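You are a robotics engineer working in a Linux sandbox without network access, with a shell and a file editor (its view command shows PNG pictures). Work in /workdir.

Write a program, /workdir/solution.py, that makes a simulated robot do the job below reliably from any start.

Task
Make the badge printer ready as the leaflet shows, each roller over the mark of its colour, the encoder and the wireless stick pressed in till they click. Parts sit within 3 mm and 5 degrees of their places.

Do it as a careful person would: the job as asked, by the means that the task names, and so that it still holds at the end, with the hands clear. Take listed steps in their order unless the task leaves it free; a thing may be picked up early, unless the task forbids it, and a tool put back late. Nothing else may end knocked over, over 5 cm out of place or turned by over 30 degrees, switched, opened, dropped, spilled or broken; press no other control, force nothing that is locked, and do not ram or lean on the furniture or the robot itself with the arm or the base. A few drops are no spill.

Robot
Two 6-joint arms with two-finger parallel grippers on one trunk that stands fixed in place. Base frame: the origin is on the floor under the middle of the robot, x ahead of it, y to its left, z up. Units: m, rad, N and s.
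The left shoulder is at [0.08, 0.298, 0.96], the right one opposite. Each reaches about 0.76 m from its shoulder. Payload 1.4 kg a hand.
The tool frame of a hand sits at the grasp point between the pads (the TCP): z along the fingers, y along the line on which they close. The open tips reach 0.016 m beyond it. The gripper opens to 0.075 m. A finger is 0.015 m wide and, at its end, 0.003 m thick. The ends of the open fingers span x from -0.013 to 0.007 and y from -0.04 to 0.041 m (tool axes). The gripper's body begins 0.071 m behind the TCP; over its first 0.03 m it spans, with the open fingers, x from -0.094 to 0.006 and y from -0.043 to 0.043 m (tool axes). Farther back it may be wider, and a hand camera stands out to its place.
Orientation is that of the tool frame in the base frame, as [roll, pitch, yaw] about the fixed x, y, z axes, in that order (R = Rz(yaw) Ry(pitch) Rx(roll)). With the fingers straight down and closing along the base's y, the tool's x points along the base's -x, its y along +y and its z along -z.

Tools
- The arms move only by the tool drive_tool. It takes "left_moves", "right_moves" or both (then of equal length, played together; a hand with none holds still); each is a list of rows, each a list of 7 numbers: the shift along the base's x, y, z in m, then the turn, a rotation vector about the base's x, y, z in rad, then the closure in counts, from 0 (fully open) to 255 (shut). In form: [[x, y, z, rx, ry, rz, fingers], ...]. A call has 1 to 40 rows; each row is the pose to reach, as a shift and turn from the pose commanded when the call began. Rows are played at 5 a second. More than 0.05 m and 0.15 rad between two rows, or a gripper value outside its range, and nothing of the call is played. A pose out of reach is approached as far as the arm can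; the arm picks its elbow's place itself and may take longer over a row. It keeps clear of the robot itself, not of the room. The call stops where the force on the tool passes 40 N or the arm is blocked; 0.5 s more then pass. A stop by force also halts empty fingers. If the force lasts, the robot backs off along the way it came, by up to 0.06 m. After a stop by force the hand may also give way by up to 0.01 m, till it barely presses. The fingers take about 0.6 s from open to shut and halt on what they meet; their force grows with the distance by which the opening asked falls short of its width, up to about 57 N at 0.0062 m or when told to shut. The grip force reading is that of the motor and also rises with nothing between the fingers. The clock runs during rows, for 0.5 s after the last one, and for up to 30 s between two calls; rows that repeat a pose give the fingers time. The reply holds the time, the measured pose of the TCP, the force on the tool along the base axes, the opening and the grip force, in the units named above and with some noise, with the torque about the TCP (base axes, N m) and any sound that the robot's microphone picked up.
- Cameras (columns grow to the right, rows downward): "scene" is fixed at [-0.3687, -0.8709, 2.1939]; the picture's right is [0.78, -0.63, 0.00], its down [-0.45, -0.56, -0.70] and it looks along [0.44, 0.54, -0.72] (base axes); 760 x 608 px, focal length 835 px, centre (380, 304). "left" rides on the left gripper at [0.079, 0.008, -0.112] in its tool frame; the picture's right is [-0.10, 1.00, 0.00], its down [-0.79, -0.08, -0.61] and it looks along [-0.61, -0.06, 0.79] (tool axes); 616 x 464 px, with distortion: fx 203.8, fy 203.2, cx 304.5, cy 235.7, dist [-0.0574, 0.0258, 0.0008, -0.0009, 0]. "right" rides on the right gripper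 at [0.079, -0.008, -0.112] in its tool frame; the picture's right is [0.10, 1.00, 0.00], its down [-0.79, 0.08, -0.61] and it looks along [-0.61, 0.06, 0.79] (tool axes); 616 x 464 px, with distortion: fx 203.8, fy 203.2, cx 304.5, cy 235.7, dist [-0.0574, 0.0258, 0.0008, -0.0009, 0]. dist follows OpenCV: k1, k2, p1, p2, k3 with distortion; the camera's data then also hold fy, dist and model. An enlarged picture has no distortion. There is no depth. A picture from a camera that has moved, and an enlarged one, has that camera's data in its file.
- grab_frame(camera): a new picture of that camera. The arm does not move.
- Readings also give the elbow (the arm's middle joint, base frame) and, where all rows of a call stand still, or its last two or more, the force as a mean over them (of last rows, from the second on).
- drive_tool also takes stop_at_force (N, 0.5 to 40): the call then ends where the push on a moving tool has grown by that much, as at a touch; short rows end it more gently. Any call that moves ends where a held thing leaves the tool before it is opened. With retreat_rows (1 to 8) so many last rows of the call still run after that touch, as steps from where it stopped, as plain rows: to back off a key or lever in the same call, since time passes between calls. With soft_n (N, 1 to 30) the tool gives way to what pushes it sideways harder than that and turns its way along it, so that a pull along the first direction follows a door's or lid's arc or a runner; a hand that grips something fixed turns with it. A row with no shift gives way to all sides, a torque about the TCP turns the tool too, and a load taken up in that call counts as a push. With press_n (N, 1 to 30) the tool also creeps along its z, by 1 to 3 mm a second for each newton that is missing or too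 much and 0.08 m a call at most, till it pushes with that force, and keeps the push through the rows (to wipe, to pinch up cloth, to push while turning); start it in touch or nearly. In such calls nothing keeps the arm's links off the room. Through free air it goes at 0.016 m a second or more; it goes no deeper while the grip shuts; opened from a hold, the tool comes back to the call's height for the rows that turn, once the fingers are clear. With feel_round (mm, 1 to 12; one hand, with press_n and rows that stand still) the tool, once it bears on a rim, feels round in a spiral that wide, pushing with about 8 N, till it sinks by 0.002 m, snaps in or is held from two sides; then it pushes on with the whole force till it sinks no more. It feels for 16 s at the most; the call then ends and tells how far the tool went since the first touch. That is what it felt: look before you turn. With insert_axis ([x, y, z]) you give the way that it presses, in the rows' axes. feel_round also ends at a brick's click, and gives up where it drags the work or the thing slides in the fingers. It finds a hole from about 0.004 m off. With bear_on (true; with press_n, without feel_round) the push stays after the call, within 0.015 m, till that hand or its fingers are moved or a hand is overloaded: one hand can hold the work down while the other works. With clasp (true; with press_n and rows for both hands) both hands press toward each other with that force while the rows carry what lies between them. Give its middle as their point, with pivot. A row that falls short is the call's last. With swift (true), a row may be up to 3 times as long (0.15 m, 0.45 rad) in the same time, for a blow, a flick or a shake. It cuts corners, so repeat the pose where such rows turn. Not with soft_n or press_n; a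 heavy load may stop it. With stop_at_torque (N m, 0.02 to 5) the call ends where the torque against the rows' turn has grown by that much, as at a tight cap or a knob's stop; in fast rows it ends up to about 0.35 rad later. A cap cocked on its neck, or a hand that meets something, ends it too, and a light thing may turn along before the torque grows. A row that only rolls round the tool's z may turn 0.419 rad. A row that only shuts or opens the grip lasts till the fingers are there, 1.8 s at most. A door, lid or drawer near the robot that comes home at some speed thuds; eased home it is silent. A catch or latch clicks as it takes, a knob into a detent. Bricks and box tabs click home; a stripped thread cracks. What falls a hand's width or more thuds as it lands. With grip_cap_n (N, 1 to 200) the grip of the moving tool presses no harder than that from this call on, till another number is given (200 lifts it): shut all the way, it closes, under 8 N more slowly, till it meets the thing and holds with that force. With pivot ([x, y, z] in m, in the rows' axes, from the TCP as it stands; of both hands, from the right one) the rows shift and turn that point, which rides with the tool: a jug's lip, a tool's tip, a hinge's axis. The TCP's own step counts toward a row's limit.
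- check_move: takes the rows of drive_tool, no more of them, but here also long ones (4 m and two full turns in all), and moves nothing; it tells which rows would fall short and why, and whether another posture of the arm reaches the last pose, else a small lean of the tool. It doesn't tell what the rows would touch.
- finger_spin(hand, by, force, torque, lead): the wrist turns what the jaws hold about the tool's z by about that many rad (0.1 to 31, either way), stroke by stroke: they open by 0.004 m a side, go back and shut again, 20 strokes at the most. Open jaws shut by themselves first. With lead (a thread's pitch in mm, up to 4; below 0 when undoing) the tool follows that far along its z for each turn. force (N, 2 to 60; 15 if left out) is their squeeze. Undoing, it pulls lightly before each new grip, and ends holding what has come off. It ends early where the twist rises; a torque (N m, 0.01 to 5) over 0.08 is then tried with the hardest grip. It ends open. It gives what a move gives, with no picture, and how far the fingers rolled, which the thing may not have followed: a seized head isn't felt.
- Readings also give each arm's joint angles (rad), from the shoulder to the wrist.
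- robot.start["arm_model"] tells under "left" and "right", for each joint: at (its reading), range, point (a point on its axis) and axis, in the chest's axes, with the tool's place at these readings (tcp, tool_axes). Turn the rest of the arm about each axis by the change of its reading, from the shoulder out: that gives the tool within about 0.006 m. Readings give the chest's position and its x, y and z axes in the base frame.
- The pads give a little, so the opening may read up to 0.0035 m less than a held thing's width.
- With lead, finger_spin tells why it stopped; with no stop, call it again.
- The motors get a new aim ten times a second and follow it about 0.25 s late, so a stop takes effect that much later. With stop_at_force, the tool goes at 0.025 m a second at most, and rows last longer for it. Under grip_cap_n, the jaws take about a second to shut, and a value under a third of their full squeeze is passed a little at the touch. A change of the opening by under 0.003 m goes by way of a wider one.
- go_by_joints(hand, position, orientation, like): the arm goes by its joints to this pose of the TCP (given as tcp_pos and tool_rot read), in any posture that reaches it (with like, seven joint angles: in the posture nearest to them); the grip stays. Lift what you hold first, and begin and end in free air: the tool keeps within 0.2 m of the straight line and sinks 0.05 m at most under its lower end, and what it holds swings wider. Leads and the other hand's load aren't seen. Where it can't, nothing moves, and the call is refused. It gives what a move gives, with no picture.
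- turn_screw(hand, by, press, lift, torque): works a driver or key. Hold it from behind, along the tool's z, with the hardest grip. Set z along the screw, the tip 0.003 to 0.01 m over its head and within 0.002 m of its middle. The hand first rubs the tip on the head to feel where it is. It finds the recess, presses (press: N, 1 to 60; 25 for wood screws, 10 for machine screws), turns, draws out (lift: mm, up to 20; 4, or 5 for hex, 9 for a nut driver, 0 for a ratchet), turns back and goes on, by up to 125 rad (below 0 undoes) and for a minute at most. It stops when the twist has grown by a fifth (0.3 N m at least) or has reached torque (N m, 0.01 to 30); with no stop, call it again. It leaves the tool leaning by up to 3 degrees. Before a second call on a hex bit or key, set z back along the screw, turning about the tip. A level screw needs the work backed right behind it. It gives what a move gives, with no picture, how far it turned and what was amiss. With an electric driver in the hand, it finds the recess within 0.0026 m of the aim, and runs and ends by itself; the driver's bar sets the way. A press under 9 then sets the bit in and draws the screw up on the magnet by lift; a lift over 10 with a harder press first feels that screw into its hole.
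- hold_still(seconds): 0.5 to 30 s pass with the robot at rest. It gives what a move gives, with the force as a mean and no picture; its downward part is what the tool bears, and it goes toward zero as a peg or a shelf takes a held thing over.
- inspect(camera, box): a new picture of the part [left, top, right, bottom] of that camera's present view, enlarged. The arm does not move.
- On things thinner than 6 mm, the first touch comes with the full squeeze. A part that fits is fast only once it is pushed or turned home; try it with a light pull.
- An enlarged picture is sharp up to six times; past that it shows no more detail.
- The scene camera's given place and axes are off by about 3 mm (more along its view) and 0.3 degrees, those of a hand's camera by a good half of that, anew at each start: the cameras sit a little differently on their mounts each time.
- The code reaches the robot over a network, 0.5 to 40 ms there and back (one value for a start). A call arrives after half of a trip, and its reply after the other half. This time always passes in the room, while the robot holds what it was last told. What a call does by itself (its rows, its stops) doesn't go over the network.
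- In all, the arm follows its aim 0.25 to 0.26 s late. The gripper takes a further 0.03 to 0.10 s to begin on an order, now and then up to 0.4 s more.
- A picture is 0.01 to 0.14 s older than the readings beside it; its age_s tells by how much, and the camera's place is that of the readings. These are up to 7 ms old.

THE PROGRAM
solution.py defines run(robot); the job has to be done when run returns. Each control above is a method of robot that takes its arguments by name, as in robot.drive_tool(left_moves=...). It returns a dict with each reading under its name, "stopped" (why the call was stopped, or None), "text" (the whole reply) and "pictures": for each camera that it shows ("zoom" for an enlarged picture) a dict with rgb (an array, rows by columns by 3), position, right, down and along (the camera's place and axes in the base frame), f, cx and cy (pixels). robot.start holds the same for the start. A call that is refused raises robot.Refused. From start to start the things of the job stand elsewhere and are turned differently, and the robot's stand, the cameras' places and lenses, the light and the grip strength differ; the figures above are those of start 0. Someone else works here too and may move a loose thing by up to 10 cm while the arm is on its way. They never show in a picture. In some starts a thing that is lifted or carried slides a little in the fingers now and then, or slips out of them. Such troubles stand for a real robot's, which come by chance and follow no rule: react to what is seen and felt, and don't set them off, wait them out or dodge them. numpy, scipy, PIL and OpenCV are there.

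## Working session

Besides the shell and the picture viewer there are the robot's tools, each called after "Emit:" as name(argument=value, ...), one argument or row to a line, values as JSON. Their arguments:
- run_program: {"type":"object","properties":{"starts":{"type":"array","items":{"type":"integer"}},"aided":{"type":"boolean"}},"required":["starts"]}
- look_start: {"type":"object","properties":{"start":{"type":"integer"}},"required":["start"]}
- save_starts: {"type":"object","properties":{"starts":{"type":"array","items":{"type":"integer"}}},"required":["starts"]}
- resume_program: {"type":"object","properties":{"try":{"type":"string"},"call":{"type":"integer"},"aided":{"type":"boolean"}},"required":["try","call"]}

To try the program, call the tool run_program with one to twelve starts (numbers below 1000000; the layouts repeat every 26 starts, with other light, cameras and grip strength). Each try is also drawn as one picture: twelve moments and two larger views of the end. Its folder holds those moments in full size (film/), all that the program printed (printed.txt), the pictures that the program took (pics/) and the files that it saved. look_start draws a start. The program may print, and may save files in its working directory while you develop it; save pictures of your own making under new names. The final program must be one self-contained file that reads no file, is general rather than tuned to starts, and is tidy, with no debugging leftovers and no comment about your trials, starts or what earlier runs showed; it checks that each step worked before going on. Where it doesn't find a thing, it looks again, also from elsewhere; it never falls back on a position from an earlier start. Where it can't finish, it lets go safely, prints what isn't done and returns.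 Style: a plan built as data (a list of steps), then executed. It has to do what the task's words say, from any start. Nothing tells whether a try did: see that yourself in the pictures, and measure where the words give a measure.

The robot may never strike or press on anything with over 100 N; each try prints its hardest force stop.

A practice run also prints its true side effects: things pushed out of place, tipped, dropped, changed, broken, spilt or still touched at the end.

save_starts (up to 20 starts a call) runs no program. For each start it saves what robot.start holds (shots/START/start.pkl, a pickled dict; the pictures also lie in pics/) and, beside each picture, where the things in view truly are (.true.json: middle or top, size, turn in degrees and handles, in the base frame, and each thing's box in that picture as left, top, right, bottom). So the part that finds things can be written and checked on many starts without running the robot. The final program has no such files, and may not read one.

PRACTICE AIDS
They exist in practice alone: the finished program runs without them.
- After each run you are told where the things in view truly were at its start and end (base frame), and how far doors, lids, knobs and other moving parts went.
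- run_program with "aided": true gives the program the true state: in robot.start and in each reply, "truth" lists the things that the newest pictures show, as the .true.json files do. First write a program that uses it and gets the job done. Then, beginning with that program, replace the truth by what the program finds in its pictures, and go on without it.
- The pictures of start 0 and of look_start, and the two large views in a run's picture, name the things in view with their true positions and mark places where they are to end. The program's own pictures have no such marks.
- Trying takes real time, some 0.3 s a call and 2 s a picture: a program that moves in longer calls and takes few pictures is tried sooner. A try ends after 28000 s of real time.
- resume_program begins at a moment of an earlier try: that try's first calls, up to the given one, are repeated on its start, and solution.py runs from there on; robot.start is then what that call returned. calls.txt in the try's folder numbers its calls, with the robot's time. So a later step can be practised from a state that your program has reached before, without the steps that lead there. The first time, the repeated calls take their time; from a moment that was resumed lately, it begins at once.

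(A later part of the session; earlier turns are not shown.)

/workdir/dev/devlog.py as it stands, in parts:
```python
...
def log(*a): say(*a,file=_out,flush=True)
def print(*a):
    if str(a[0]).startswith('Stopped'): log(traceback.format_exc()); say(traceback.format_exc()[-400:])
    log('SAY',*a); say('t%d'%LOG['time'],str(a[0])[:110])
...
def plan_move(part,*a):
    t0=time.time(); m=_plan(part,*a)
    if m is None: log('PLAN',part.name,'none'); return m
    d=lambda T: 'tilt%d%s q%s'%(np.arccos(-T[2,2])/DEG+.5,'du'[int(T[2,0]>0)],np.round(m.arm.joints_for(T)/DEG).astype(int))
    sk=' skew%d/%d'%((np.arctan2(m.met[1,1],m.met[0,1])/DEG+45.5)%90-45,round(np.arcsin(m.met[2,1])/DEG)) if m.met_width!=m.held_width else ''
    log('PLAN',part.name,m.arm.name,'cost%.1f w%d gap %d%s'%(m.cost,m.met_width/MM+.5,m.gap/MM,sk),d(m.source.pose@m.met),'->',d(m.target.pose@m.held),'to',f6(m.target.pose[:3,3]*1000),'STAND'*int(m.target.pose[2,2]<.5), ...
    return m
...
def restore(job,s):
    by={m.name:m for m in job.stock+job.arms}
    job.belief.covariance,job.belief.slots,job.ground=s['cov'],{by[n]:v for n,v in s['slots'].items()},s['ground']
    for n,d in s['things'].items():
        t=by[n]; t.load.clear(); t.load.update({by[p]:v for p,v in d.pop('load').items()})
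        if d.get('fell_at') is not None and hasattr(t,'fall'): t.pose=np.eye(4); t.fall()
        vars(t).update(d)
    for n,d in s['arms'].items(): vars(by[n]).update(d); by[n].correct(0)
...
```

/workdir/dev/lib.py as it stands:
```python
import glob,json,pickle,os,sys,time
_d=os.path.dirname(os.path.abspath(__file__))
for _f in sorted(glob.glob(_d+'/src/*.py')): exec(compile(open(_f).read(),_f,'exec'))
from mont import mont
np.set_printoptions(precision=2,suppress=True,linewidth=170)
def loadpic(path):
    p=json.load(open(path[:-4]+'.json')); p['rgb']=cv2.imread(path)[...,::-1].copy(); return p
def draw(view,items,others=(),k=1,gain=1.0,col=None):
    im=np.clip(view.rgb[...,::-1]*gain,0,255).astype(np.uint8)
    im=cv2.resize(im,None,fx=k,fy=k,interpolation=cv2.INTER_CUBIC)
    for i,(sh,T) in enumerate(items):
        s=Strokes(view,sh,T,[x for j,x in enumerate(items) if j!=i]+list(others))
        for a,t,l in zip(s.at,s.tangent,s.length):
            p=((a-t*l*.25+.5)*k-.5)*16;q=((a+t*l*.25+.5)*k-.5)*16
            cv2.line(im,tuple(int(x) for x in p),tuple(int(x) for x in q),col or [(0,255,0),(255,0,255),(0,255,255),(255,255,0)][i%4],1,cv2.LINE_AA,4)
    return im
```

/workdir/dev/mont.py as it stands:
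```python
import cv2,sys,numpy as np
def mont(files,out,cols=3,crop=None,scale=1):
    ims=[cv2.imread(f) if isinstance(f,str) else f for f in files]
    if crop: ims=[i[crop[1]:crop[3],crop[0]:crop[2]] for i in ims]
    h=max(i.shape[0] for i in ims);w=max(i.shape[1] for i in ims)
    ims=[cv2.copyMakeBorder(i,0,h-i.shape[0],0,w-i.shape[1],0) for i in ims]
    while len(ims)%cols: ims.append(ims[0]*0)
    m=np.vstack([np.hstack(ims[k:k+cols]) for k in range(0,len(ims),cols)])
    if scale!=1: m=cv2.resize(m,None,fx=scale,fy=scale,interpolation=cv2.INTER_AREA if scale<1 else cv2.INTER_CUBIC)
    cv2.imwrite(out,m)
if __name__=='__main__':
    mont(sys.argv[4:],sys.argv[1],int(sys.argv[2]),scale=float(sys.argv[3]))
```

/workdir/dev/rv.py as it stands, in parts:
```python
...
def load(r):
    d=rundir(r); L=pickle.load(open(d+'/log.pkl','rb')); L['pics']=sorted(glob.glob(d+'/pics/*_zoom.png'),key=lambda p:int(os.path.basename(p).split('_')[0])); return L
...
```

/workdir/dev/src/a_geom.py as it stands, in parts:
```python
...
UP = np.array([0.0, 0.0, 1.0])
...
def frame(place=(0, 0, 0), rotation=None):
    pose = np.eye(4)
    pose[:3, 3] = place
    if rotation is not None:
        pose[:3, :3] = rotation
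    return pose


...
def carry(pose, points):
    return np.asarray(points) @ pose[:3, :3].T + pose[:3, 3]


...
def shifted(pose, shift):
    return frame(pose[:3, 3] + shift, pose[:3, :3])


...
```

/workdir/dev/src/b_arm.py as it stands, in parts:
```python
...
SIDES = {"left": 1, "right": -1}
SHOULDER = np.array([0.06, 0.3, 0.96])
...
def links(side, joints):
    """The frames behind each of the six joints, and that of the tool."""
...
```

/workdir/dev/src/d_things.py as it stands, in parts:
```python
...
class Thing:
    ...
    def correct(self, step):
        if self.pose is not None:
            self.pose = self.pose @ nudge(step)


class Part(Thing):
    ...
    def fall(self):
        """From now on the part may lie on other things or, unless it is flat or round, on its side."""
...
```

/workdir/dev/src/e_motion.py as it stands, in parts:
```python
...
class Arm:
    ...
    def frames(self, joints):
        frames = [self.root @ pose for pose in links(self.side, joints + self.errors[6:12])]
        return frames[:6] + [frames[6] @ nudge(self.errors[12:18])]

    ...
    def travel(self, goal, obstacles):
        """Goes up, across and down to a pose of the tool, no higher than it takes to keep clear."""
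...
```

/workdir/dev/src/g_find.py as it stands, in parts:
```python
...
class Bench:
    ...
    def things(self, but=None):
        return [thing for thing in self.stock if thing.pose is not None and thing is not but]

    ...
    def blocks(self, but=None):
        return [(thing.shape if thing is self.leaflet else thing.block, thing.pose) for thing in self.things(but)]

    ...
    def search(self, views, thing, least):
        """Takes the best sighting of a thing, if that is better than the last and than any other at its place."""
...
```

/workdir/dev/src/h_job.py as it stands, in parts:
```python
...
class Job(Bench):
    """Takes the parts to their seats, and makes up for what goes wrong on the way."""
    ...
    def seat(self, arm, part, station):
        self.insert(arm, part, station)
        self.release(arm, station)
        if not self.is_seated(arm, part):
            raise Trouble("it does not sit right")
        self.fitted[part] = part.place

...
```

View /workdir/runs/040_start171/film.png

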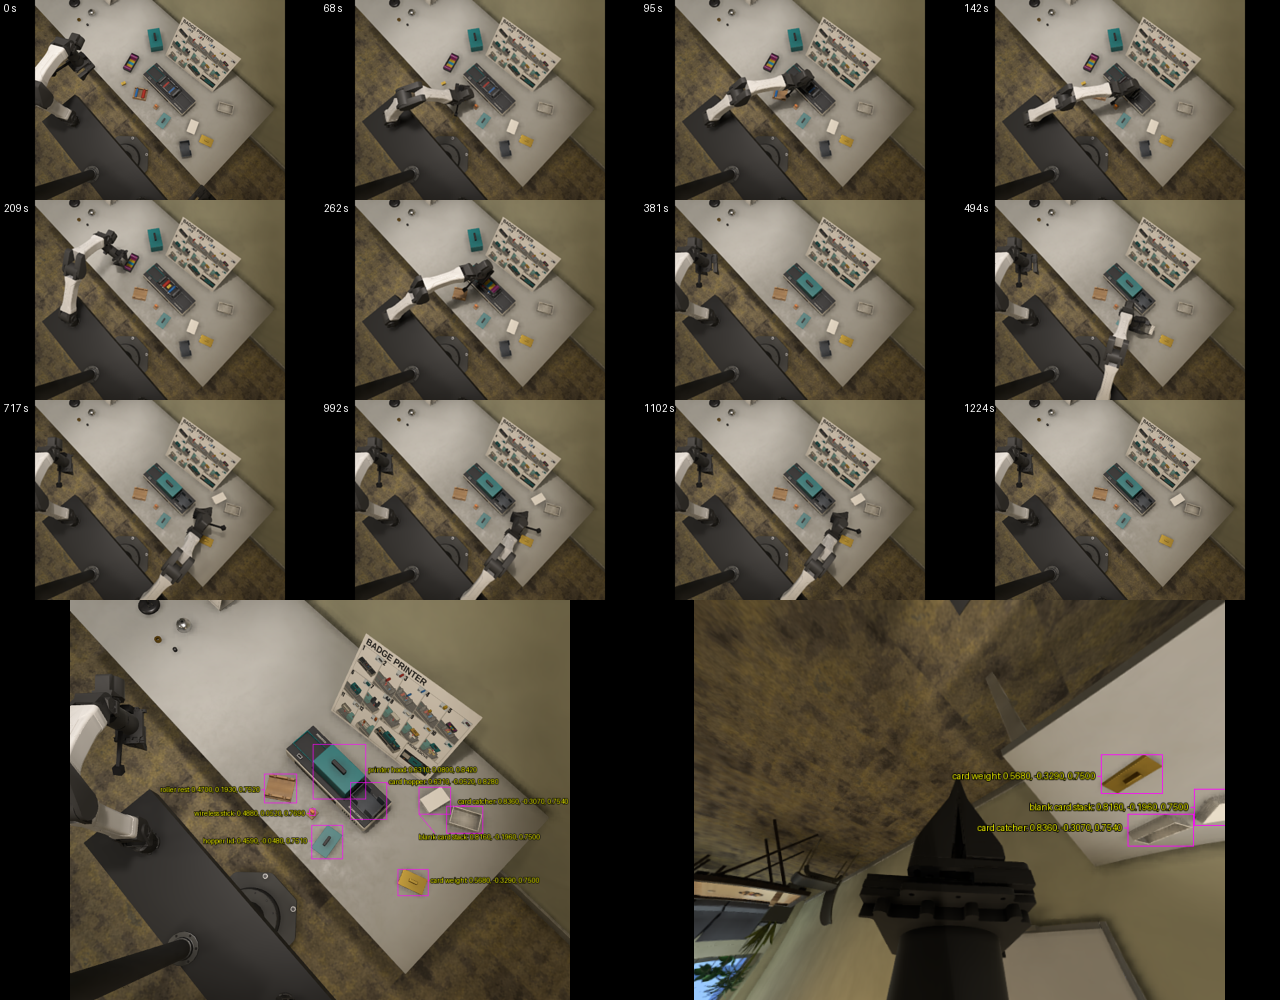

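```bash
cd /workdir/runs; grep -a -n -A22 "RELEASE cost3.9" 040_start171/log.txt | cut -c1-220; grep -a -n -A22 "PLAN card stack right cost14" 040_start171/log.txt | cut -c1-220; grep -a "^FOUND" 040_start171/log.txt | tr ',' '\n' | grep -a -E "stack|catcher|weight"; grep -a -n -A24 "c291 1s" 040_start171/log.txt | cut -c1-220
```

```text
456:RELEASE cost3.9 gap62 drop0.042 at[625.6 -53.2 179.6] wanted [625.6 -53.1 179.5]
457-   !! ['heard: thud', 'stopped in row 22 (right hand): the held thing left the tool; the commanded pose is now the measured one']
458-SAY card stack: it slipped out of the fingers
459-  fingers 28.5 -> 28.6
460-  r p8 dq[-0.0 -1.7 -3.7 2.2 0.2 1.0] miss[-0.0 0.2 -1.3 2.2 2.0 -1.5] mm[-1.4 -7.0 0.1] gap0.0 t551 c250 
461-  r p28 dq[9.8 -32.8 33.5 -0.2 42.8 85.6] miss[-0.1 -0.6 0.1 -0.4 0.0 -0.1] mm[0.3 -0.7 4.5] gap0.0 t558 c253 
462-  l p28 dq[-31.9 17.6 -41.6 0.2 9.9 14.3] miss[0.1 0.9 -0.9 0.9 0.1 -0.1] mm[0.0 0.7 -3.0] gap0.0 t562 c254 
463-    pic90 ? q0.62 n212 d[0.9 -0.5 1.7 0.1 -0.2 -0.2] sd[2.4 2.4 2.1 0.3 0.3 0.3]
464-    pic92 ? q0.60 n58 d[0.3 1.7 1.0 0.1 -0.1 0.1] sd[2.5 2.6 1.9 0.3 0.3 0.3]
465-    pic93 ? q0.68 n295 d[-0.4 -0.1 0.3 -0.1 0.1 0.0] sd[1.0 0.4 1.0 0.2 0.2 0.2]
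466-    pic90 roller rest q0.52 n13 d[-0.0 0.4 -0.1 0.0 -0.0 0.0] sd[0.5 0.6 0.6 0.2 0.2 0.2]
467-    pic90 roller rest q0.68 n17 d[-0.1 1.3 -0.6 0.2 -0.0 -0.0] sd[5.1 5.0 4.3 0.6 0.6 0.6]
468-    pic93 roller rest q0.55 n12 d[-0.4 -0.8 -1.1 -0.1 -0.0 -0.0] sd[0.5 0.5 0.6 0.2 0.2 0.2]
469-    pic92 card weight q0.73 n13 d[-1.7 0.7 -0.3 0.1 0.0 -0.1] sd[1.0 1.0 0.9 0.2 0.2 0.7]
470-    pic90 catcher q0.36 n9 d[3.1 0.4 2.7 -0.2 0.0 0.3] sd[4.7 2.5 4.7 0.4 0.5 0.7]
471-    pic90 catcher q0.42 n12 d[2.4 -4.5 14.7 -0.9 -0.1 -0.1] sd[10.3 5.4 9.9 0.7 0.8 0.9]
472-    pic92 catcher q0.20 n11 d[0.7 0.1 0.6 -0.1 -0.0 0.2] sd[0.8 0.8 0.9 0.2 0.2 0.4]
473-    pic92 catcher q0.30 n16 d[3.0 1.9 -0.3 0.2 -0.2 0.1] sd[5.6 5.3 5.0 0.6 0.6 0.7]
474-    pic93 catcher q0.11 n1 d[0.0 -0.0 0.0 -0.0 -0.0 -0.0] sd[0.8 0.8 0.9 0.2 0.2 0.4]
475-    pic93 catcher q0.12 n1 d[-2.7 -1.6 -0.8 -0.1 0.2 -0.2] sd[5.6 5.3 5.0 0.6 0.6 0.7]
476-    pic90 card stack q0.32 n4 d[0.1 -0.4 -1.2 0.2 -0.0 0.5] sd[2.4 1.4 1.4 0.4 0.2 1.3]
477-    pic90 card stack q0.80 n9 d[0.9 -0.9 -2.9 0.0 -0.2 0.2] sd[5.3 8.8 8.1 0.7 0.6 1.4]
478-    pic93 card stack q0.69 n12 d[-0.0 -0.0 -0.1 0.0 -0.0 -0.0] sd[0.9 1.2 0.8 0.2 0.2 1.2]
500:PLAN card stack right cost14.1 w61 gap 75 skew-17/0 tilt55d q[ 7 83 19 21  1  3] -> tilt35u q[ 24  57  54  68  34 -88] to [555.2 -251.8 783.0] STAND c264 79.9s
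501-  l p28 dq[28.0 -7.6 27.8 -17.1 -4.5 -20.6] miss[0.2 0.1 -0.3 0.3 0.1 0.2] mm[-0.4 0.8 1.1] gap0.0 t612 c265 
502-  r p28 dq[-19.8 65.8 -48.6 -58.5 -3.4 -24.2] miss[-0.0 1.1 0.9 -0.1 0.2 0.3] mm[-5.8 -1.2 -19.2] gap75.0 t617 c266 
503-    pic98 card stack q0.72 n81 d[-1.6 -6.2 1.3 -0.5 0.2 0.1] sd[2.4 1.8 1.7 0.3 0.3 0.9]
504-  r p8 dq[0.2 4.4 -2.5 -6.1 -0.0 -0.3] miss[0.1 1.8 -1.0 0.4 0.0 -0.2] mm[-3.3 -0.1 -15.3] gap75.0 t620 c268 
505-    pic99 card stack q0.78 n88 d[-0.1 -2.1 1.6 -0.1 0.0 0.1] sd[1.4 0.8 0.9 0.2 0.2 0.2]
506-  r p5 dq[0.0 0.0 -2.9 1.8 0.0 0.0] miss[0.0 -1.0 -2.1 1.3 -0.0 -0.0] mm[6.3 1.0 24.0] gap75.0 t623 c270 
507-  r p5 dq[0.0 0.0 3.4 -1.0 0.0 0.0] miss[-0.0 0.8 -0.4 -0.2 -0.0 -0.0] mm[-0.7 -0.4 -6.8] gap75.0 t626 c271 
508-  r p5 dq[0.0 0.0 -0.9 0.3 0.0 0.3] miss[-0.0 -0.9 -2.1 0.6 -0.0 0.0] mm[7.9 0.9 24.9] gap75.0 t628 c272 
509-  r p5 dq[0.0 0.0 3.5 -0.8 0.0 0.3] miss[0.0 0.8 1.9 -0.6 0.0 0.0] mm[-7.8 -1.1 -21.4] gap75.0 t631 c273 
510-  r p8 dq[0.0 0.9 -0.2 -4.0 -0.1 -0.3] miss[-0.1 0.5 -0.2 0.6 -0.0 -0.2] mm[-2.6 -1.5 -6.6] gap75.0 t633 c274 
511-  r p5 dq[0.0 0.0 -1.2 0.8 -0.3 0.0] miss[-0.0 -0.8 -1.0 0.2 0.1 -0.0] mm[5.6 0.2 16.1] gap75.0 t635 c275 
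512-  r p5 dq[0.0 0.0 2.6 -1.1 0.0 0.5] miss[-0.0 0.1 1.1 -0.7 0.1 -0.0] mm[-2.2 -0.8 -6.5] gap75.0 t638 c276 
513-  r p5 dq[0.0 0.0 -1.0 0.5 -0.2 0.0] miss[0.0 0.1 0.9 -0.5 -0.1 -0.0] mm[-2.2 0.4 -5.9] gap75.0 t639 c277 
514-  r p5 dq[0.0 0.0 -1.1 0.7 0.0 -0.6] miss[0.0 0.1 0.5 0.2 0.0 0.1] mm[-3.0 -0.1 -6.1] gap75.0 t642 c278 
515-  fingers 0.0 -> 0.0
516-SAY card stack: the fingers missed it
517-  r p28 dq[15.4 -63.4 37.4 50.8 10.5 17.4] miss[-0.1 -0.5 -0.2 -1.0 0.1 -0.1] mm[3.6 0.1 6.2] gap0.0 t651 c280 
518-  l p28 dq[-31.9 17.3 -41.1 -0.0 9.8 14.2] miss[0.1 0.2 0.1 -0.5 -0.0 -0.1] mm[1.6 1.4 -1.4] gap0.0 t655 c281 
519-    pic100 ? q0.62 n213 d[-0.4 -0.5 1.1 0.0 -0.0 -0.1] sd[2.3 2.4 2.0 0.3 0.3 0.3]
520-    pic102 ? q0.61 n60 d[1.3 0.4 1.1 0.0 -0.1 -0.1] sd[2.4 2.5 1.8 0.3 0.3 0.3]
521-    pic103 ? q0.68 n296 d[-0.5 0.0 0.8 0.0 0.1 -0.0] sd[1.0 0.4 1.0 0.2 0.2 0.2]
522-    pic100 roller rest q0.53 n8 d[0.2 0.2 -0.2 -0.0 -0.0 0.0] sd[0.4 0.6 0.6 0.2 0.2 0.2]
 card stack [794.8 -200.8 112.1]
 card weight [560.4 -329.1 21.4]
 catcher [826.6 -308.6 28.4]
 card stack [824.5 -198.3 72.1]
 card weight [561.8 -330.0 21.5]
 catcher [829.1 -309.0 28.4]
551:SHOVE card stack right top from [824.5 -198.3 72.1] to [757.5 -206.9 82.0] at [0.0 36.5 20.0] tilt62 [   8.   81.   35.    0.  -14. -102.] c291 1s
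552-  l p28 dq[28.5 -7.8 28.1 -17.1 -4.2 -20.4] miss[0.1 0.2 -0.3 0.1 -0.0 0.2] mm[-0.0 1.0 0.5] gap0.0 t681 c292 
553-  r p28 dq[-18.6 63.0 -28.5 -81.8 -19.3 -128.9] miss[0.1 0.2 0.1 1.3 0.6 0.4] mm[-3.6 -1.7 -8.8] gap0.0 t689 c294 
554-    pic109 card stack q0.72 n64 d[0.4 -2.4 -1.2 0.1 -0.2 0.2] sd[2.2 1.8 1.6 0.3 0.3 1.0]
555-  r p8 dq[-0.1 7.2 -6.0 -3.2 -1.1 -0.3] miss[0.0 -0.1 0.4 1.0 0.2 -0.0] mm[-3.1 -0.8 -5.8] gap0.0 t692 c297 
556-    pic110 card stack q0.73 n61 d[-0.1 0.1 -0.1 -0.1 -0.1 -0.0] sd[1.4 0.9 1.0 0.2 0.2 0.3]
557-  r p5 dq[0.0 0.0 0.0 -1.5 0.0 0.0] miss[-0.0 0.0 -0.1 0.8 -0.0 0.1] mm[-1.3 -0.3 -2.9] gap0.0 t694 c299 
558-  r p5 dq[0.0 0.0 0.0 -0.8 0.0 0.0] miss[0.0 -0.0 0.0 0.2 0.1 -0.0] mm[-0.4 -0.1 -0.6] gap0.0 t696 c300 
559-  r p8 dq[-0.0 0.9 -0.7 -0.3 -0.2 0.1] miss[0.0 0.0 0.4 -0.2 0.1 -0.1] mm[-1.2 -0.4 -2.8] gap0.0 t697 c301 
560-  r p5 dq[0.0 0.0 0.0 -0.7 0.0 0.0] miss[0.0 0.0 -0.0 -0.0 0.0 0.1] mm[0.1 -0.1 0.0] gap0.0 t699 c302 
561-  r p4 dq[-0.0 0.5 -0.7 0.8 -0.2 0.1] miss[-0.0 0.6 -0.7 0.1 -0.0 -0.0] mm[0.7 0.2 -1.6] gap0.0 t701 c303 
562-  r p4 dq[-0.5 -16.7 37.0 -20.2 -0.4 -0.2] miss[-0.0 0.9 0.7 1.9 0.0 0.0] mm[-10.5 -1.7 -21.9] gap0.0 t713 c305 
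563-  r p8 dq[-0.0 -0.5 0.2 0.3 -0.0 -0.0] miss[0.0 -0.6 0.0 -0.3 -0.0 0.0] mm[2.9 0.7 8.2] gap0.0 t715 c306 
564-  r p28 dq[-0.0 -9.5 3.0 6.6 -0.0 -0.0] miss[0.0 -0.2 -0.2 -0.9 0.1 0.0] mm[3.3 0.6 6.8] gap0.0 t717 c307 
565-    pic111 WIDE q0.74 n40 d[-0.2 -1.4 -1.7 0.2 0.0 -0.1] sd[13.4 13.2 1.6 0.3 0.3 12.0]
566-    pic111 WIDE q0.73 n39 d[10.7 -32.8 -1.6 0.1 -0.0 -5.5] sd[13.4 13.2 1.5 0.3 0.3 12.0]
567-    pic111 WIDE q0.17 n9 d[25.6 -11.2 -0.3 0.0 0.0 -9.9] sd[13.3 13.2 1.4 0.3 0.3 12.0]
568-    pic111 card stack q0.73 n39 d[0.0 -0.1 -2.0 0.2 0.0 -0.0] sd[6.0 5.5 1.6 0.3 0.3 5.0]
569-SHOVED [827.5 -199.2 72.1]
570-SHOVE none
571-SHOVE card stack right top from [827.5 -199.2 72.1] to [760.6 -207.8 82.0] at [0.0 36.5 20.0] tilt62 [   8.   84.   31.    2.  -15. -101.] c308 1s
572-  r p28 dq[0.5 19.7 -37.1 16.3 0.7 0.3] miss[0.0 0.4 -0.3 0.7 0.1 0.0] mm[-1.3 -0.1 -5.6] gap0.0 t727 c309 
573-    pic113 card stack q0.70 n62 d[1.9 1.7 -0.2 0.0 -0.2 0.3] sd[2.6 1.7 1.5 0.3 0.3 0.5]
574-  r p8 dq[0.1 4.7 -2.0 -3.6 -0.3 -0.0] miss[-0.0 -0.3 0.1 0.5 -0.4 -0.1] mm[-0.8 0.8 0.1] gap0.0 t730 c312 
575-    pic114 card stack q0.71 n60 d[-0.9 -0.1 -0.3 -0.0 -0.1 -0.1] sd[1.4 0.8 0.9 0.2 0.2 0.3]
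```

```bash
cd /workdir/runs/040_start171; ls; sed -n 266,280p calls.txt | cut -c1-300; cd /workdir/dev; cat > t81.py <<'P'
import pickle,glob,numpy as np
np.set_printoptions(precision=2,suppress=True,linewidth=200)
DEG=np.pi/180
M=[]
for f in sorted(glob.glob('/workdir/runs/0[34]*/log.pkl')):
    try: L=pickle.load(open(f,'rb'))
    except Exception as e: continue
    for m in L['moves']: m['run']=f.split('/')[-2]; M.append(m)
S=[m for m in M if m['pace']==.005]
b=np.array([m['motors'][2]/DEG for m in S]); miss=np.array([(m['got']-m['want'])/DEG for m in S])
for lo,hi in ((0,18),(18,22),(22,26),(26,30),(30,35),(35,40),(40,50),(50,70),(70,140)):
    k=(b>=lo)&(b<hi); print(lo,hi,k.sum(),np.sqrt((miss[k]**2).mean(0)))
for m in S:
    if m['motors'][2]<24*DEG: print(m['run'],np.round(m['motors']/DEG),(m['want']-m['q0'])/DEG,(m['got']-m['want'])/DEG,m['sag'][1:4]/DEG)
P
python t81.py | head -120
```

```text
calls.txt
film
film.png
log.pkl
log.txt
pics
printed.txt
solution.py
266 617.4 s drive_tool
267 617.5 s inspect
268 620.4 s drive_tool
269 620.5 s inspect
270 623.0 s drive_tool
271 625.8 s drive_tool
272 627.5 s drive_tool
273 630.7 s drive_tool
274 633.2 s drive_tool
275 635.1 s drive_tool
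276 637.7 s drive_tool
277 639.4 s drive_tool
278 641.5 s drive_tool
279 646.3 s drive_tool
280 651.2 s drive_tool
0 18 15 [0.05 0.52 1.17 0.57 0.12 0.14]
18 22 38 [0.03 0.35 0.68 0.35 0.16 0.1 ]
22 26 27 [0.05 0.27 0.9  0.48 0.15 0.21]
26 30 44 [0.05 0.73 0.6  1.35 0.39 0.31]
30 35 70 [0.12 0.91 0.39 1.44 0.39 0.29]
35 40 104 [0.07 0.65 0.34 0.91 0.22 0.2 ]
40 50 730 [0.05 0.16 0.2  0.31 0.14 0.18]
50 70 672 [0.05 0.1  0.12 0.2  0.63 0.12]
70 140 312 [0.06 0.26 0.12 0.39 0.15 0.17]
036_start33 [  0.  82.  18.  43. -15.  96.] [-0.5   0.    0.    0.   -1.46 -0.2 ] [ 0.14  0.22 -0.68  0.44  0.3  -0.5 ] [-0.14  0.07  0.  ]
036_start33 [  0.  82.  18.  43. -15.  96.] [ 0.    0.    0.    0.    0.   -0.16] [ 0.05 -0.3   0.45 -0.26 -0.01  0.15] [-0.14  0.07  0.  ]
036_start33 [  0.  82.  18.  43. -14.  97.] [0.   0.   0.   0.33 0.42 0.34] [ 0.01 -0.03 -0.02 -0.26  0.11 -0.02] [-0.14  0.07  0.  ]
036_start33 [  0.  82.  18.  43. -14.  97.] [0.   0.   0.   0.36 0.   0.  ] [ 0.01  0.1   0.16 -0.21 -0.03 -0.08] [-0.14  0.07  0.05]
036_start33 [ -2.  63.  23.  91. -51. -91.] [ 0.    0.   -0.79  0.   -0.43  0.  ] [ 0.04 -0.23  0.73 -0.38  0.06  0.11] [ 0.04 -0.42  0.28]
036_start33 [ -2.  63.  22.  92. -51. -92.] [ 0.   -0.23  0.    0.    0.   -0.66] [-0.06  0.5  -0.98  0.8   0.   -0.31] [ 0.04 -0.54  0.28]
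036_start33 [ -2.  63.  22.  92. -51. -92.] [ 0.   0.   0.  -0.7  0.   0. ] [ 0.08 -0.08 -0.54  0.06 -0.02  0.11] [ 0.03 -0.6   0.22]
036_start33 [ -2.  63.  22.  92. -51. -91.] [0.   0.36 0.   0.   0.31 0.98] [ 0.05 -0.21  0.1  -0.08 -0.05  0.19] [ 0.03 -0.6   0.21]
036_start33 [ -2.  63.  22.  92. -51. -91.] [0.   0.   0.   0.   0.22 0.  ] [-0.01  0.09 -0.2   0.15 -0.11 -0.06] [ 0.07 -0.6   0.21]
036_start33 [ -2.  63.  22.  92. -51. -92.] [ 0.    0.    0.44  0.   -0.29 -0.95] [ 0.   -0.14 -0.12  0.16 -0.01  0.05] [ 0.07 -0.6   0.21]
036_start33 [ -2.  64.  21.  93. -51. -92.] [ 0.    0.    0.    0.    0.   -0.31] [ 0.01  0.27 -0.53  0.24  0.08  0.06] [ 0.07 -0.57  0.21]
036_start33 [ -2.  63.  22.  92. -51. -92.] [0.   0.   0.   0.   0.   0.39] [ 0.03 -0.2   0.4  -0.3  -0.08  0.03] [ 0.07 -0.57  0.21]
036_start33 [ -2.  63.  23.  92. -51. -93.] [ 0.    0.21  0.    0.   -0.34 -0.89] [ 0.06  0.08  0.3  -0.13  0.32  0.32] [ 0.1  -0.6   0.34]
036_start33 [ -2.  63.  22.  92. -51. -92.] [ 0.    0.   -0.44  0.    0.    0.46] [ 0.03  0.22 -0.8   0.27  0.05 -0.19] [ 0.08 -0.6   0.34]
036_start33 [ -2.  63.  22.  92. -51. -91.] [0.   0.   0.   0.   0.   1.13] [-0.   -0.11  0.4  -0.28 -0.09  0.14] [ 0.08 -0.48  0.34]
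036_start33 [ -2.  63.  23.  92. -52. -92.] [ 0.    0.    0.48  0.   -0.33 -1.09] [ 0.03 -0.   -0.16  0.25  0.08  0.5 ] [ 0.08 -0.48  0.34]
036_start33 [ -2.  63.  22.  92. -52. -93.] [ 0.    0.    0.    0.    0.   -0.94] [-0.07  0.12 -0.36  0.37 -0.01 -0.33] [ 0.08 -0.45  0.34]
036_start33 [ -2.  63.  23.  92. -52. -93.] [ 0.    0.    0.    0.   -0.14  0.  ] [-0.05 -0.26  0.99 -0.37  0.01 -0.  ] [ 0.08 -0.45  0.34]
036_start33 [ -2.  63.  23.  92. -52. -93.] [ 0.    0.   -0.67  0.    0.    0.45] [ 0.02  0.26  0.12  0.39  0.04 -0.26] [ 0.08 -0.45  0.34]
036_start33 [ -2.  63.  23.  92. -52. -93.] [ 0.    0.   -0.61  0.    0.    0.  ] [ 0.01 -0.2   0.96 -0.39 -0.07  0.14] [ 0.08 -0.47  0.34]
036_start33 [ -2.  63.  23.  92. -52. -93.] [ 0.    0.   -0.44  0.    0.21  0.  ] [ 0.05  0.06  0.26  0.13 -0.21 -0.  ] [ 0.08 -0.6   0.34]
036_start34 [  14.   83.   17.   39.  -10. -102.] [0.   0.   1.29 0.   0.24 0.  ] [ 0.03 -0.04  1.16 -0.22 -0.16  0.  ] [-0.03 -0.11 -0.02]
036_start34 [  14.   83.   15.   39.   -9. -102.] [ 0.    0.   -0.98  0.    0.28  0.  ] [-0.01  0.04 -0.8   0.13  0.09 -0.01] [-0.03 -0.23 -0.02]
036_start34 [  14.   83.   17.   39.   -9. -102.] [0.   0.   0.66 0.   0.   0.  ] [-0.05 -0.08  0.72 -0.17  0.02 -0.06] [-0.03 -0.07 -0.02]
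036_start34 [  14.   83.   17.   37.   -9. -102.] [ 0.    0.    0.   -0.93 -0.2   0.  ] [ 0.06  0.06  0.92 -0.87  0.2   0.06] [-0.03 -0.28 -0.02]
038_start167 [ 10.  75.  21.  56.  -8. -77.] [ 0.    0.    2.21 -0.66  0.28  0.  ] [ 0.09 -0.7  -0.1  -0.16 -0.08 -0.08] [ 0.06  0.05 -0.18]
038_start167 [ 10.  74.  22.  55.  -8. -77.] [ 0.    0.    1.68 -1.03  0.37  0.  ] [-0.05 -0.41 -0.2   0.45 -0.24  0.01] [ 0.06  0.07 -0.15]
038_start167 [ 10.  74.  23.  54.  -8. -77.] [ 0.    0.    1.11 -1.14  0.    0.  ] [ 0.01 -0.14 -0.16  0.29  0.02  0.02] [ 0.06  0.12 -0.23]
038_start167 [ 10.  76.  21.  55.  -9. -77.] [ 0.    0.    0.84 -0.52  0.25  0.  ] [ 0.02  0.19 -0.35 -0.   -0.12 -0.08] [ 0.18  0.06 -0.2 ]
038_start167 [ 17.  78.  23.  40.  15. -49.] [ 0.24  0.    0.   -0.68  1.1  -0.26] [-0.07 -0.38  0.82 -0.48 -0.02  0.03] [ 0.08  0.   -0.18]
038_start167 [ 16.  78.  22.  41.  13. -48.] [-0.3   0.    0.    0.47 -1.14  0.  ] [ 0.04  0.   -0.02 -0.2   0.11  0.01] [ 0.17 -0.11  0.01]
039_start137 [  8.  79.  21.  41. -21. -88.] [ 0.    0.    0.   -0.49  0.32  0.  ] [ 0.01 -0.08  0.05 -0.17  0.31  0.07] [-0.1  -0.03 -0.05]
039_start137 [  8.  79.  22.  41. -21. -88.] [ 0.    0.    0.    0.24 -0.27  0.  ] [-0.   -0.17  0.42 -0.19  0.19 -0.03] [-0.1  -0.03 -0.01]
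039_start137 [  8.  79.  22.  40. -22. -89.] [ 0.    0.    0.    0.   -0.21 -0.57] [-0.04  0.04  0.34 -0.57 -0.09 -0.07] [-0.1  -0.03  0.01]
039_start137 [  8.  79.  22.  40. -23. -89.] [-0.43  0.    0.    0.   -1.58 -0.36] [-0.    0.21 -0.29  0.17  0.22 -0.11] [-0.1  -0.03  0.01]
039_start138 [ 12.  80.  21.  35.   9. 108.] [ 0.    0.   -0.88  0.    0.    0.  ] [ 0.01  0.12 -1.32 -0.02  0.09 -0.02] [-0.05  0.09 -0.27]
039_start138 [ 12.  80.  21.  37.   9. 108.] [0.   0.   0.   2.16 0.24 0.  ] [-0.01 -0.13  0.11 -0.01 -0.17 -0.05] [-0.05  0.21 -0.27]
039_start138 [ 12.  81.  22.  35.   9. 108.] [ 0.    0.   -1.22  1.96 -0.28 -0.31] [-0.06  0.02  0.15 -0.19 -0.07 -0.1 ] [-0.14  0.18 -0.14]
039_start50 [-10.  62.  22.  83.  43.  81.] [ 0.    0.    0.   -0.37  0.39  0.  ] [-0.01  0.44 -1.58  0.86 -0.36  0.08] [ 0.26 -0.56  0.21]
039_start50 [-10.  62.  21.  83.  43.  81.] [0.   0.33 0.42 0.   0.33 0.  ] [ 0.04 -0.24 -1.37  0.44 -0.21 -0.08] [ 0.26 -0.56  0.09]
039_start50 [-9. 63. 21. 84. 44. 81.] [0.   0.57 0.77 0.   0.32 0.  ] [0.05 0.57 0.01 0.57 0.48 0.03] [ 0.31 -0.44  0.09]
039_start50 [-10.  62.  20.  83.  44.  81.] [ 0.    0.   -1.11  0.   -0.45  0.  ] [-0.02 -0.57 -0.2  -0.31  0.15 -0.07] [ 0.21 -0.41  0.09]
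039_start50 [-10.  63.  21.  84.  43.  81.] [ 0.    0.    0.71  0.   -0.24  0.  ] [0.   0.32 0.23 0.39 0.   0.06] [ 0.21 -0.37  0.09]
039_start50 [-10.  62.  21.  84.  43.  81.] [ 0.    0.   -0.78  0.    0.    0.  ] [ 0.02 -0.07  0.9  -0.2   0.01  0.05] [ 0.21 -0.43  0.09]
039_start50 [-10.  63.  21.  84.  43.  81.] [ 0.    0.   -0.82  0.    0.    0.  ] [-0.02  0.59  0.22  0.17 -0.   -0.01] [ 0.21 -0.52  0.09]
039_start50 [-10.  63.  21.  83.  43.  81.] [ 0.   -0.33 -0.47  0.    0.    0.  ] [-0.04  0.05  0.79 -0.46 -0.02 -0.1 ] [ 0.21 -0.57  0.09]
039_start50 [-10.  63.  19.  84.  43.  81.] [ 0.   -0.51  0.    0.   -0.21  0.  ] [ 0.01  0.25 -1.6   0.64  0.24  0.12] [ 0.2  -0.6   0.09]
039_start50 [-10.  64.  18.  84.  43.  80.] [ 0.    0.64  0.    0.    0.   -0.7 ] [ 0.04  1.04 -1.18  0.2   0.16 -0.01] [ 0.15 -0.6   0.09]
039_start50 [-9. 63. 21. 84. 43. 81.] [ 0.   -1.02  1.25  0.    0.    0.71] [ 0.02 -0.32  1.17 -0.03 -0.   -0.06] [ 0.03 -0.6   0.09]
039_start50 [-9. 62. 20. 83. 43. 81.] [ 0.    0.25 -1.04  0.    0.    0.  ] [-0.01 -0.82  0.34 -0.84  0.05 -0.12] [ 0.13 -0.6   0.09]
040_start163 [  7.  78.  19.  54.   6. 107.] [0.   0.   0.   0.61 0.34 0.  ] [ 0.03 -0.29  0.57 -0.3  -0.13  0.03] [ 0.04  0.03 -0.06]
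040_start163 [  7.  78.  19.  55.   6. 108.] [0.   0.   0.   0.   0.23 0.2 ] [-0.    0.31 -0.06  0.17 -0.18  0.15] [ 0.04  0.03 -0.  ]
040_start163 [  7.  78.  19.  54.   6. 108.] [ 0.    0.    0.   -0.74  0.   -0.22] [ 0.05 -0.17  0.37 -0.05  0.02 -0.02] [ 0.04  0.03 -0.  ]
040_start163 [  7.  78.  19.  54.   6. 108.] [0.   0.   0.   0.   0.   0.79] [-0.04  0.03 -0.15  0.18 -0.05 -0.02] [ 0.04  0.03 -0.01]
040_start163 [ -2.  65.  18.  95. -50. -93.] [ 0.    0.38  0.    0.   -0.36  0.33] [ 0.01  0.05 -0.64  0.41  0.3   0.17] [ 0.05  0.05 -0.04]
040_start163 [ -2.  65.  19.  95. -50. -93.] [ 0.    0.26  0.    0.   -0.27  0.  ] [ 0.02 -0.36  1.02 -0.57  0.01  0.05] [ 0.03  0.05 -0.04]
040_start163 [ -2.  65.  19.  95. -50. -94.] [ 0.    0.    0.    0.    0.   -0.53] [ 0.04 -0.06 -0.37  0.34  0.02 -0.27] [ 0.1   0.05 -0.04]
040_start164 [  14.   83.   17.   37.  -10. -102.] [ 0.    0.    0.    0.56 -0.16  0.  ] [ 0.08 -0.22  1.05 -0.61  0.12 -0.01] [-0.12  0.1  -0.09]
040_start164 [  14.   83.   17.   36.  -10. -102.] [ 0.    0.    0.   -0.75  0.25  0.  ] [ 0.01 -0.15 -0.05  0.25 -0.06 -0.04] [-0.12  0.1   0.03]
040_start171 [ 7. 84. 11. 25.  2.  2.] [ 0.    0.   -2.89  1.83  0.    0.  ] [ 0.   -1.01 -2.12  1.31 -0.   -0.  ] [-0.11 -0.1  -0.12]
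040_start171 [ 7. 84. 14. 24.  2.  2.] [ 0.    0.    3.4  -1.01  0.    0.  ] [-0.03  0.85 -0.38 -0.19 -0.03 -0.03] [-0.11  0.02 -0.24]
040_start171 [ 7. 84. 11. 25.  1.  3.] [ 0.    0.   -0.9   0.33  0.    0.25] [-0.03 -0.93 -2.08  0.62 -0.04  0.  ] [-0.11  0.05 -0.16]
040_start171 [ 7. 84. 16. 23.  1.  3.] [ 0.    0.    3.49 -0.76  0.    0.26] [ 0.01  0.78  1.9  -0.6   0.03  0.04] [-0.11  0.19 -0.33]
040_start171 [ 7. 85. 14. 21.  1.  2.] [ 0.    0.   -1.21  0.84 -0.33  0.  ] [-0.03 -0.79 -0.97  0.2   0.06 -0.01] [-0.21  0.05 -0.23]
040_start171 [ 7. 85. 17. 19.  1.  3.] [ 0.    0.    2.59 -1.12  0.    0.53] [-0.01  0.07  1.08 -0.75  0.09 -0.03] [-0.21  0.17 -0.27]
040_start171 [ 7. 85. 17. 19.  1.  3.] [ 0.    0.   -1.04  0.47 -0.22  0.  ] [ 0.03  0.07  0.9  -0.53 -0.15 -0.03] [-0.21  0.   -0.13]
040_start171 [ 7. 85. 17. 20.  1.  2.] [ 0.    0.   -1.06  0.65  0.   -0.63] [0.02 0.13 0.53 0.18 0.04 0.13] [-0.21 -0.03 -0.08]
```

```bash
cd /workdir/dev; cat > t82.py <<'P'
import glob,re
for f in sorted(glob.glob('/workdir/runs/0[234]*/log.txt')):
    L=[l for l in open(f,errors='ignore') if l.startswith(('PLAN','SAY','RELEASE','SHOVE '))]
    for i,l in enumerate(L):
        m=re.findall(r'q\[([^\]]*)\]',l)
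        if l.startswith('PLAN') and len(m)==2:
            a,b=[list(map(int,x.split())) for x in m]
            if a[2]<31 or b[2]<27:
                s=int(re.search(r'start(\d+)',f).group(1)); print(f.split('/')[-2],'L%d'%(s%26),l[5:130].strip(),'=>',L[i+1][:40].strip() if i+1<len(L) else '')
P
python t82.py | tail -60
cat > t83.py <<'P'
from lib import *
import glob
for f in sorted(glob.glob('/workdir/runs/0[34][089]*/log.pkl')):
    L=pickle.load(open(f,'rb')); out=[]
    for m in L['moves']:
        if m['held'] and m['pace']>.02:
            side=SIDES[m['arm']]; q=np.linspace(m['q0'],m['want'],21); p=links(side,q)[-1][:,:3,3]; r=norm(p[:,:2]-SHOULDER[:2]*(1,side),axis=1)
            b=(r-np.linspace(r[0],r[-1],21)).max()
            if r.max()>max(r[0],r[-1])+.015: out.append('%s %.2f>%.2f>%.2f'%(m['held'].split()[-1],r[0],r.max(),r[-1]))
    print(f.split('/')[-2],out)
P
python t83.py
```

```text
022_start32 L6 hopper right cost4.6 w60 gap 75 tilt60 q[  5  78  29  18 -24 -13] -> tilt60 q[ 26  59  49  37 -52 -44] to [529.5 104.4 798.0] => RELEASE cost1.5 gap68 drop0.0 at[531.2 1
028_start111 L7 card stack right cost16.6 w61 gap 68 skew-17/-10 tilt56d q[ -9  79  27  26 -30 -35] -> tilt35u q[-16  60  50  67 -35  97] to => RELEASE cost1.2 gap65 dropNone at[511.3
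037_start71 L19 catcher left cost9.1 w9 gap 27 skew0/-30 tilt60d q[-28  79  30  10 -20 -48] -> tilt55d q[ 29  19 123 -15  22  17] to [477.9 4 => RELEASE cost2.9 gap11 drop0.003 at[478.0
040_start171 L15 card stack right cost14.1 w61 gap 75 skew-17/0 tilt55d q[ 7 83 19 21  1  3] -> tilt35u q[ 24  57  54  68  34 -88] to [555.2 - => SAY card stack: the fingers missed it
040_start97 L19 catcher left cost9.1 w9 gap 27 skew0/-30 tilt60d q[-28  79  30  10 -20 -48] -> tilt55d q[ 29  19 123 -15  22  17] to [478.4 4 => RELEASE cost4.4 gap11 drop0.003 at[478.5
038_start167 []
038_start31 []
038_start38 []
038_start39 []
038_start46 []
038_start47 []
039_start137 []
039_start138 []
039_start193 []
039_start45 []
039_start48 []
039_start50 []
040_start160 []
040_start163 []
040_start164 []
040_start171 []
040_start219 []
040_start97 []
```

```bash
cd /workdir/dev; cat lib.py; cat > t84.py <<'P'
from lib import *
class Dummy: start=pickle.load(open('/workdir/shots/0/start.pkl','rb'))
job=Job(Dummy); L=pickle.load(open('/workdir/runs/040_start171/log.pkl','rb')); print(sorted(L['snaps']))
restore(job,L['snaps'][237]); part=job.parts['card stack']; arm=job.arms[1]
m=plan_move(part,job.arms,job.things(),job.ground)
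q0=[x for x in L['moves'] if x['held']=='card stack'][-1]['got']
arm.motors=q0-arm.errors[18:]; arm.held=part; arm.hold=inv(m.held); arm.correct(0); arm.gap=.054; arm.opening=0
def drive(aims,brisk=False,**k):
    for i,q in enumerate(aims):
        T=arm.frames(q)[-1]@arm.hold; print(i,np.round(q/DEG),np.round(carry(T,part.shape.middle),3))
    raise SystemExit
arm.drive=drive
arm.travel(shifted(part.seat()@frame(rotation=(inv(part.seat())@m.target.pose)[:3,:3]),UP*(part.guide+.025))@inv(arm.hold),job.blocks(part))
P
python t84.py; ls ../runs/040_start171/film
```

```text
import glob,json,pickle,os,sys,time
_d=os.path.dirname(os.path.abspath(__file__))
for _f in sorted(glob.glob(_d+'/src/*.py')): exec(compile(open(_f).read(),_f,'exec'))
from mont import mont
np.set_printoptions(precision=2,suppress=True,linewidth=170)
def loadpic(path):
    p=json.load(open(path[:-4]+'.json')); p['rgb']=cv2.imread(path)[...,::-1].copy(); return p
def draw(view,items,others=(),k=1,gain=1.0,col=None):
    im=np.clip(view.rgb[...,::-1]*gain,0,255).astype(np.uint8)
    im=cv2.resize(im,None,fx=k,fy=k,interpolation=cv2.INTER_CUBIC)
    for i,(sh,T) in enumerate(items):
        s=Strokes(view,sh,T,[x for j,x in enumerate(items) if j!=i]+list(others))
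        for a,t,l in zip(s.at,s.tangent,s.length):
            p=((a-t*l*.25+.5)*k-.5)*16;q=((a+t*l*.25+.5)*k-.5)*16
            cv2.line(im,tuple(int(x) for x in p),tuple(int(x) for x in q),col or [(0,255,0),(255,0,255),(0,255,255),(255,255,0)][i%4],1,cv2.LINE_AA,4)
    return im
[20, 50, 71, 99, 116, 145, 164, 185, 217, 237, 264, 291, 308, 324, 337, 351, 364, 380, 393, 405, 417, 430, 443, 457, 469, 484]
00_0s.png
01_68s.png
02_95s.png
03_142s.png
04_209s.png
05_262s.png
06_381s.png
07_494s.png
08_717s.png
09_992s.png
10_1102s.png
11_1224s.pngTraceback (most recent call last):
  File "/workdir/dev/t84.py", line 4, in <module>
    restore(job,L['snaps'][237]); part=job.parts['card stack']; arm=job.arms[1]
    ^^^^^^^
NameError: name 'restore' is not defined
```

```bash
cd /workdir/dev; cat >> lib.py <<'P'
def restore(job,s):
    by={m.name:m for m in job.stock+job.arms}
    job.belief.covariance,job.belief.slots,job.ground=s['cov'],{by[n]:v for n,v in s['slots'].items()},s['ground']
    for n,d in s['things'].items():
        d=dict(d); t=by[n]; t.load.clear(); t.load.update({by[p]:v for p,v in d.pop('load').items()})
        if d.get('fell_at') is not None and hasattr(t,'fall'): t.pose=np.eye(4); t.fall()
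        vars(t).update(d)
    for n,d in s['arms'].items(): vars(by[n]).update(d); by[n].correct(0)
def snap(run,call):
    class Dummy: start=pickle.load(open('/workdir/shots/0/start.pkl','rb'))
    job=Job(Dummy); L=pickle.load(open('/workdir/runs/%s/log.pkl'%run,'rb')); restore(job,L['snaps'][call]); return job,L
P
python t84.py
```

```text
[20, 50, 71, 99, 116, 145, 164, 185, 217, 237, 264, 291, 308, 324, 337, 351, 364, 380, 393, 405, 417, 430, 443, 457, 469, 484]
0 [ 18.  47.  52.  77.   5. -95.] [ 0.54 -0.22  0.86]
1 [ 18.  45.  48.  81.   5. -95.] [ 0.54 -0.22  0.88]
2 [ 18.  45.  44.  86.   5. -95.] [ 0.53 -0.22  0.9 ]
3 [ 17.  45.  40.  90.   5. -95.] [ 0.53 -0.22  0.92]
4 [ 17.  49.  36.  95.   5. -95.] [ 0.53 -0.22  0.91]
5 [ 17.  49.  31.  99.   5. -95.] [ 0.53 -0.22  0.93]
6 [ 17.  51.  25. 100.   5. -95.] [ 0.54 -0.22  0.94]
7 [ 17.  52.  20. 100.   5. -95.] [ 0.56 -0.21  0.96]
8 [ 18.  50.  16. 100.   5. -95.] [ 0.57 -0.2   0.99]
9 [ 17.  53.  18.  95.  -1. -91.] [ 0.58 -0.19  0.96]
10 [ 16.  53.  18.  91.  -6. -88.] [ 0.59 -0.18  0.95]
11 [ 16.  54.  18.  88. -10. -85.] [ 0.59 -0.17  0.95]
12 [ 15.  54.  19.  85. -14. -82.] [ 0.6  -0.16  0.94]
13 [ 15.  55.  19.  81. -18. -79.] [ 0.61 -0.15  0.94]
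14 [ 14.  55.  19.  78. -22. -75.] [ 0.62 -0.14  0.94]
15 [ 14.  56.  20.  75. -27. -72.] [ 0.62 -0.12  0.94]
16 [ 13.  56.  20.  72. -31. -69.] [ 0.63 -0.11  0.94]
17 [ 13.  57.  20.  68. -35. -66.] [ 0.63 -0.1   0.94]
18 [ 12.  57.  21.  65. -39. -63.] [ 0.64 -0.1   0.94]
19 [ 12.  58.  21.  62. -43. -60.] [ 0.64 -0.09  0.94]
20 [ 11.  59.  21.  59. -48. -57.] [ 0.65 -0.08  0.95]
21 [ 11.  59.  22.  56. -52. -54.] [ 0.65 -0.07  0.95]
22 [ 10.  60.  22.  52. -56. -50.] [ 0.65 -0.07  0.96]
23 [ 10.  60.  22.  49. -60. -47.] [ 0.65 -0.06  0.96]
24 [  9.  61.  23.  46. -64. -44.] [ 0.65 -0.06  0.97]
25 [  9.  61.  23.  43. -68. -41.] [ 0.64 -0.06  0.97]
26 [  8.  62.  23.  40. -73. -38.] [ 0.64 -0.06  0.98]
27 [  8.  62.  24.  36. -77. -35.] [ 0.64 -0.06  0.98]
28 [  7.  63.  24.  33. -81. -32.] [ 0.63 -0.06  0.98]
29 [  7.  63.  26.  30. -84. -29.] [ 0.63 -0.06  0.98]
30 [  7.  61.  30.  25. -82. -29.] [ 0.62 -0.05  0.98]
31 [  7.  63.  34.  21. -82. -29.] [ 0.62 -0.05  0.94]
32 [  7.  65.  37.  16. -82. -29.] [ 0.62 -0.05  0.91]
33 [  7.  67.  39.  12. -82. -29.] [ 0.62 -0.05  0.89]
34 [  7.  68.  40.  10. -82. -29.] [ 0.62 -0.05  0.88]
35 [  7.  68.  40.  10. -82. -29.] [ 0.62 -0.05  0.87]
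36 [  7.  68.  40.  10. -82. -29.] [ 0.62 -0.05  0.87]
37 [  7.  68.  40.  10. -82. -29.] [ 0.62 -0.05  0.87]
38 [  7.  66.  39.  11. -82. -30.] [ 0.63 -0.05  0.9 ]
```

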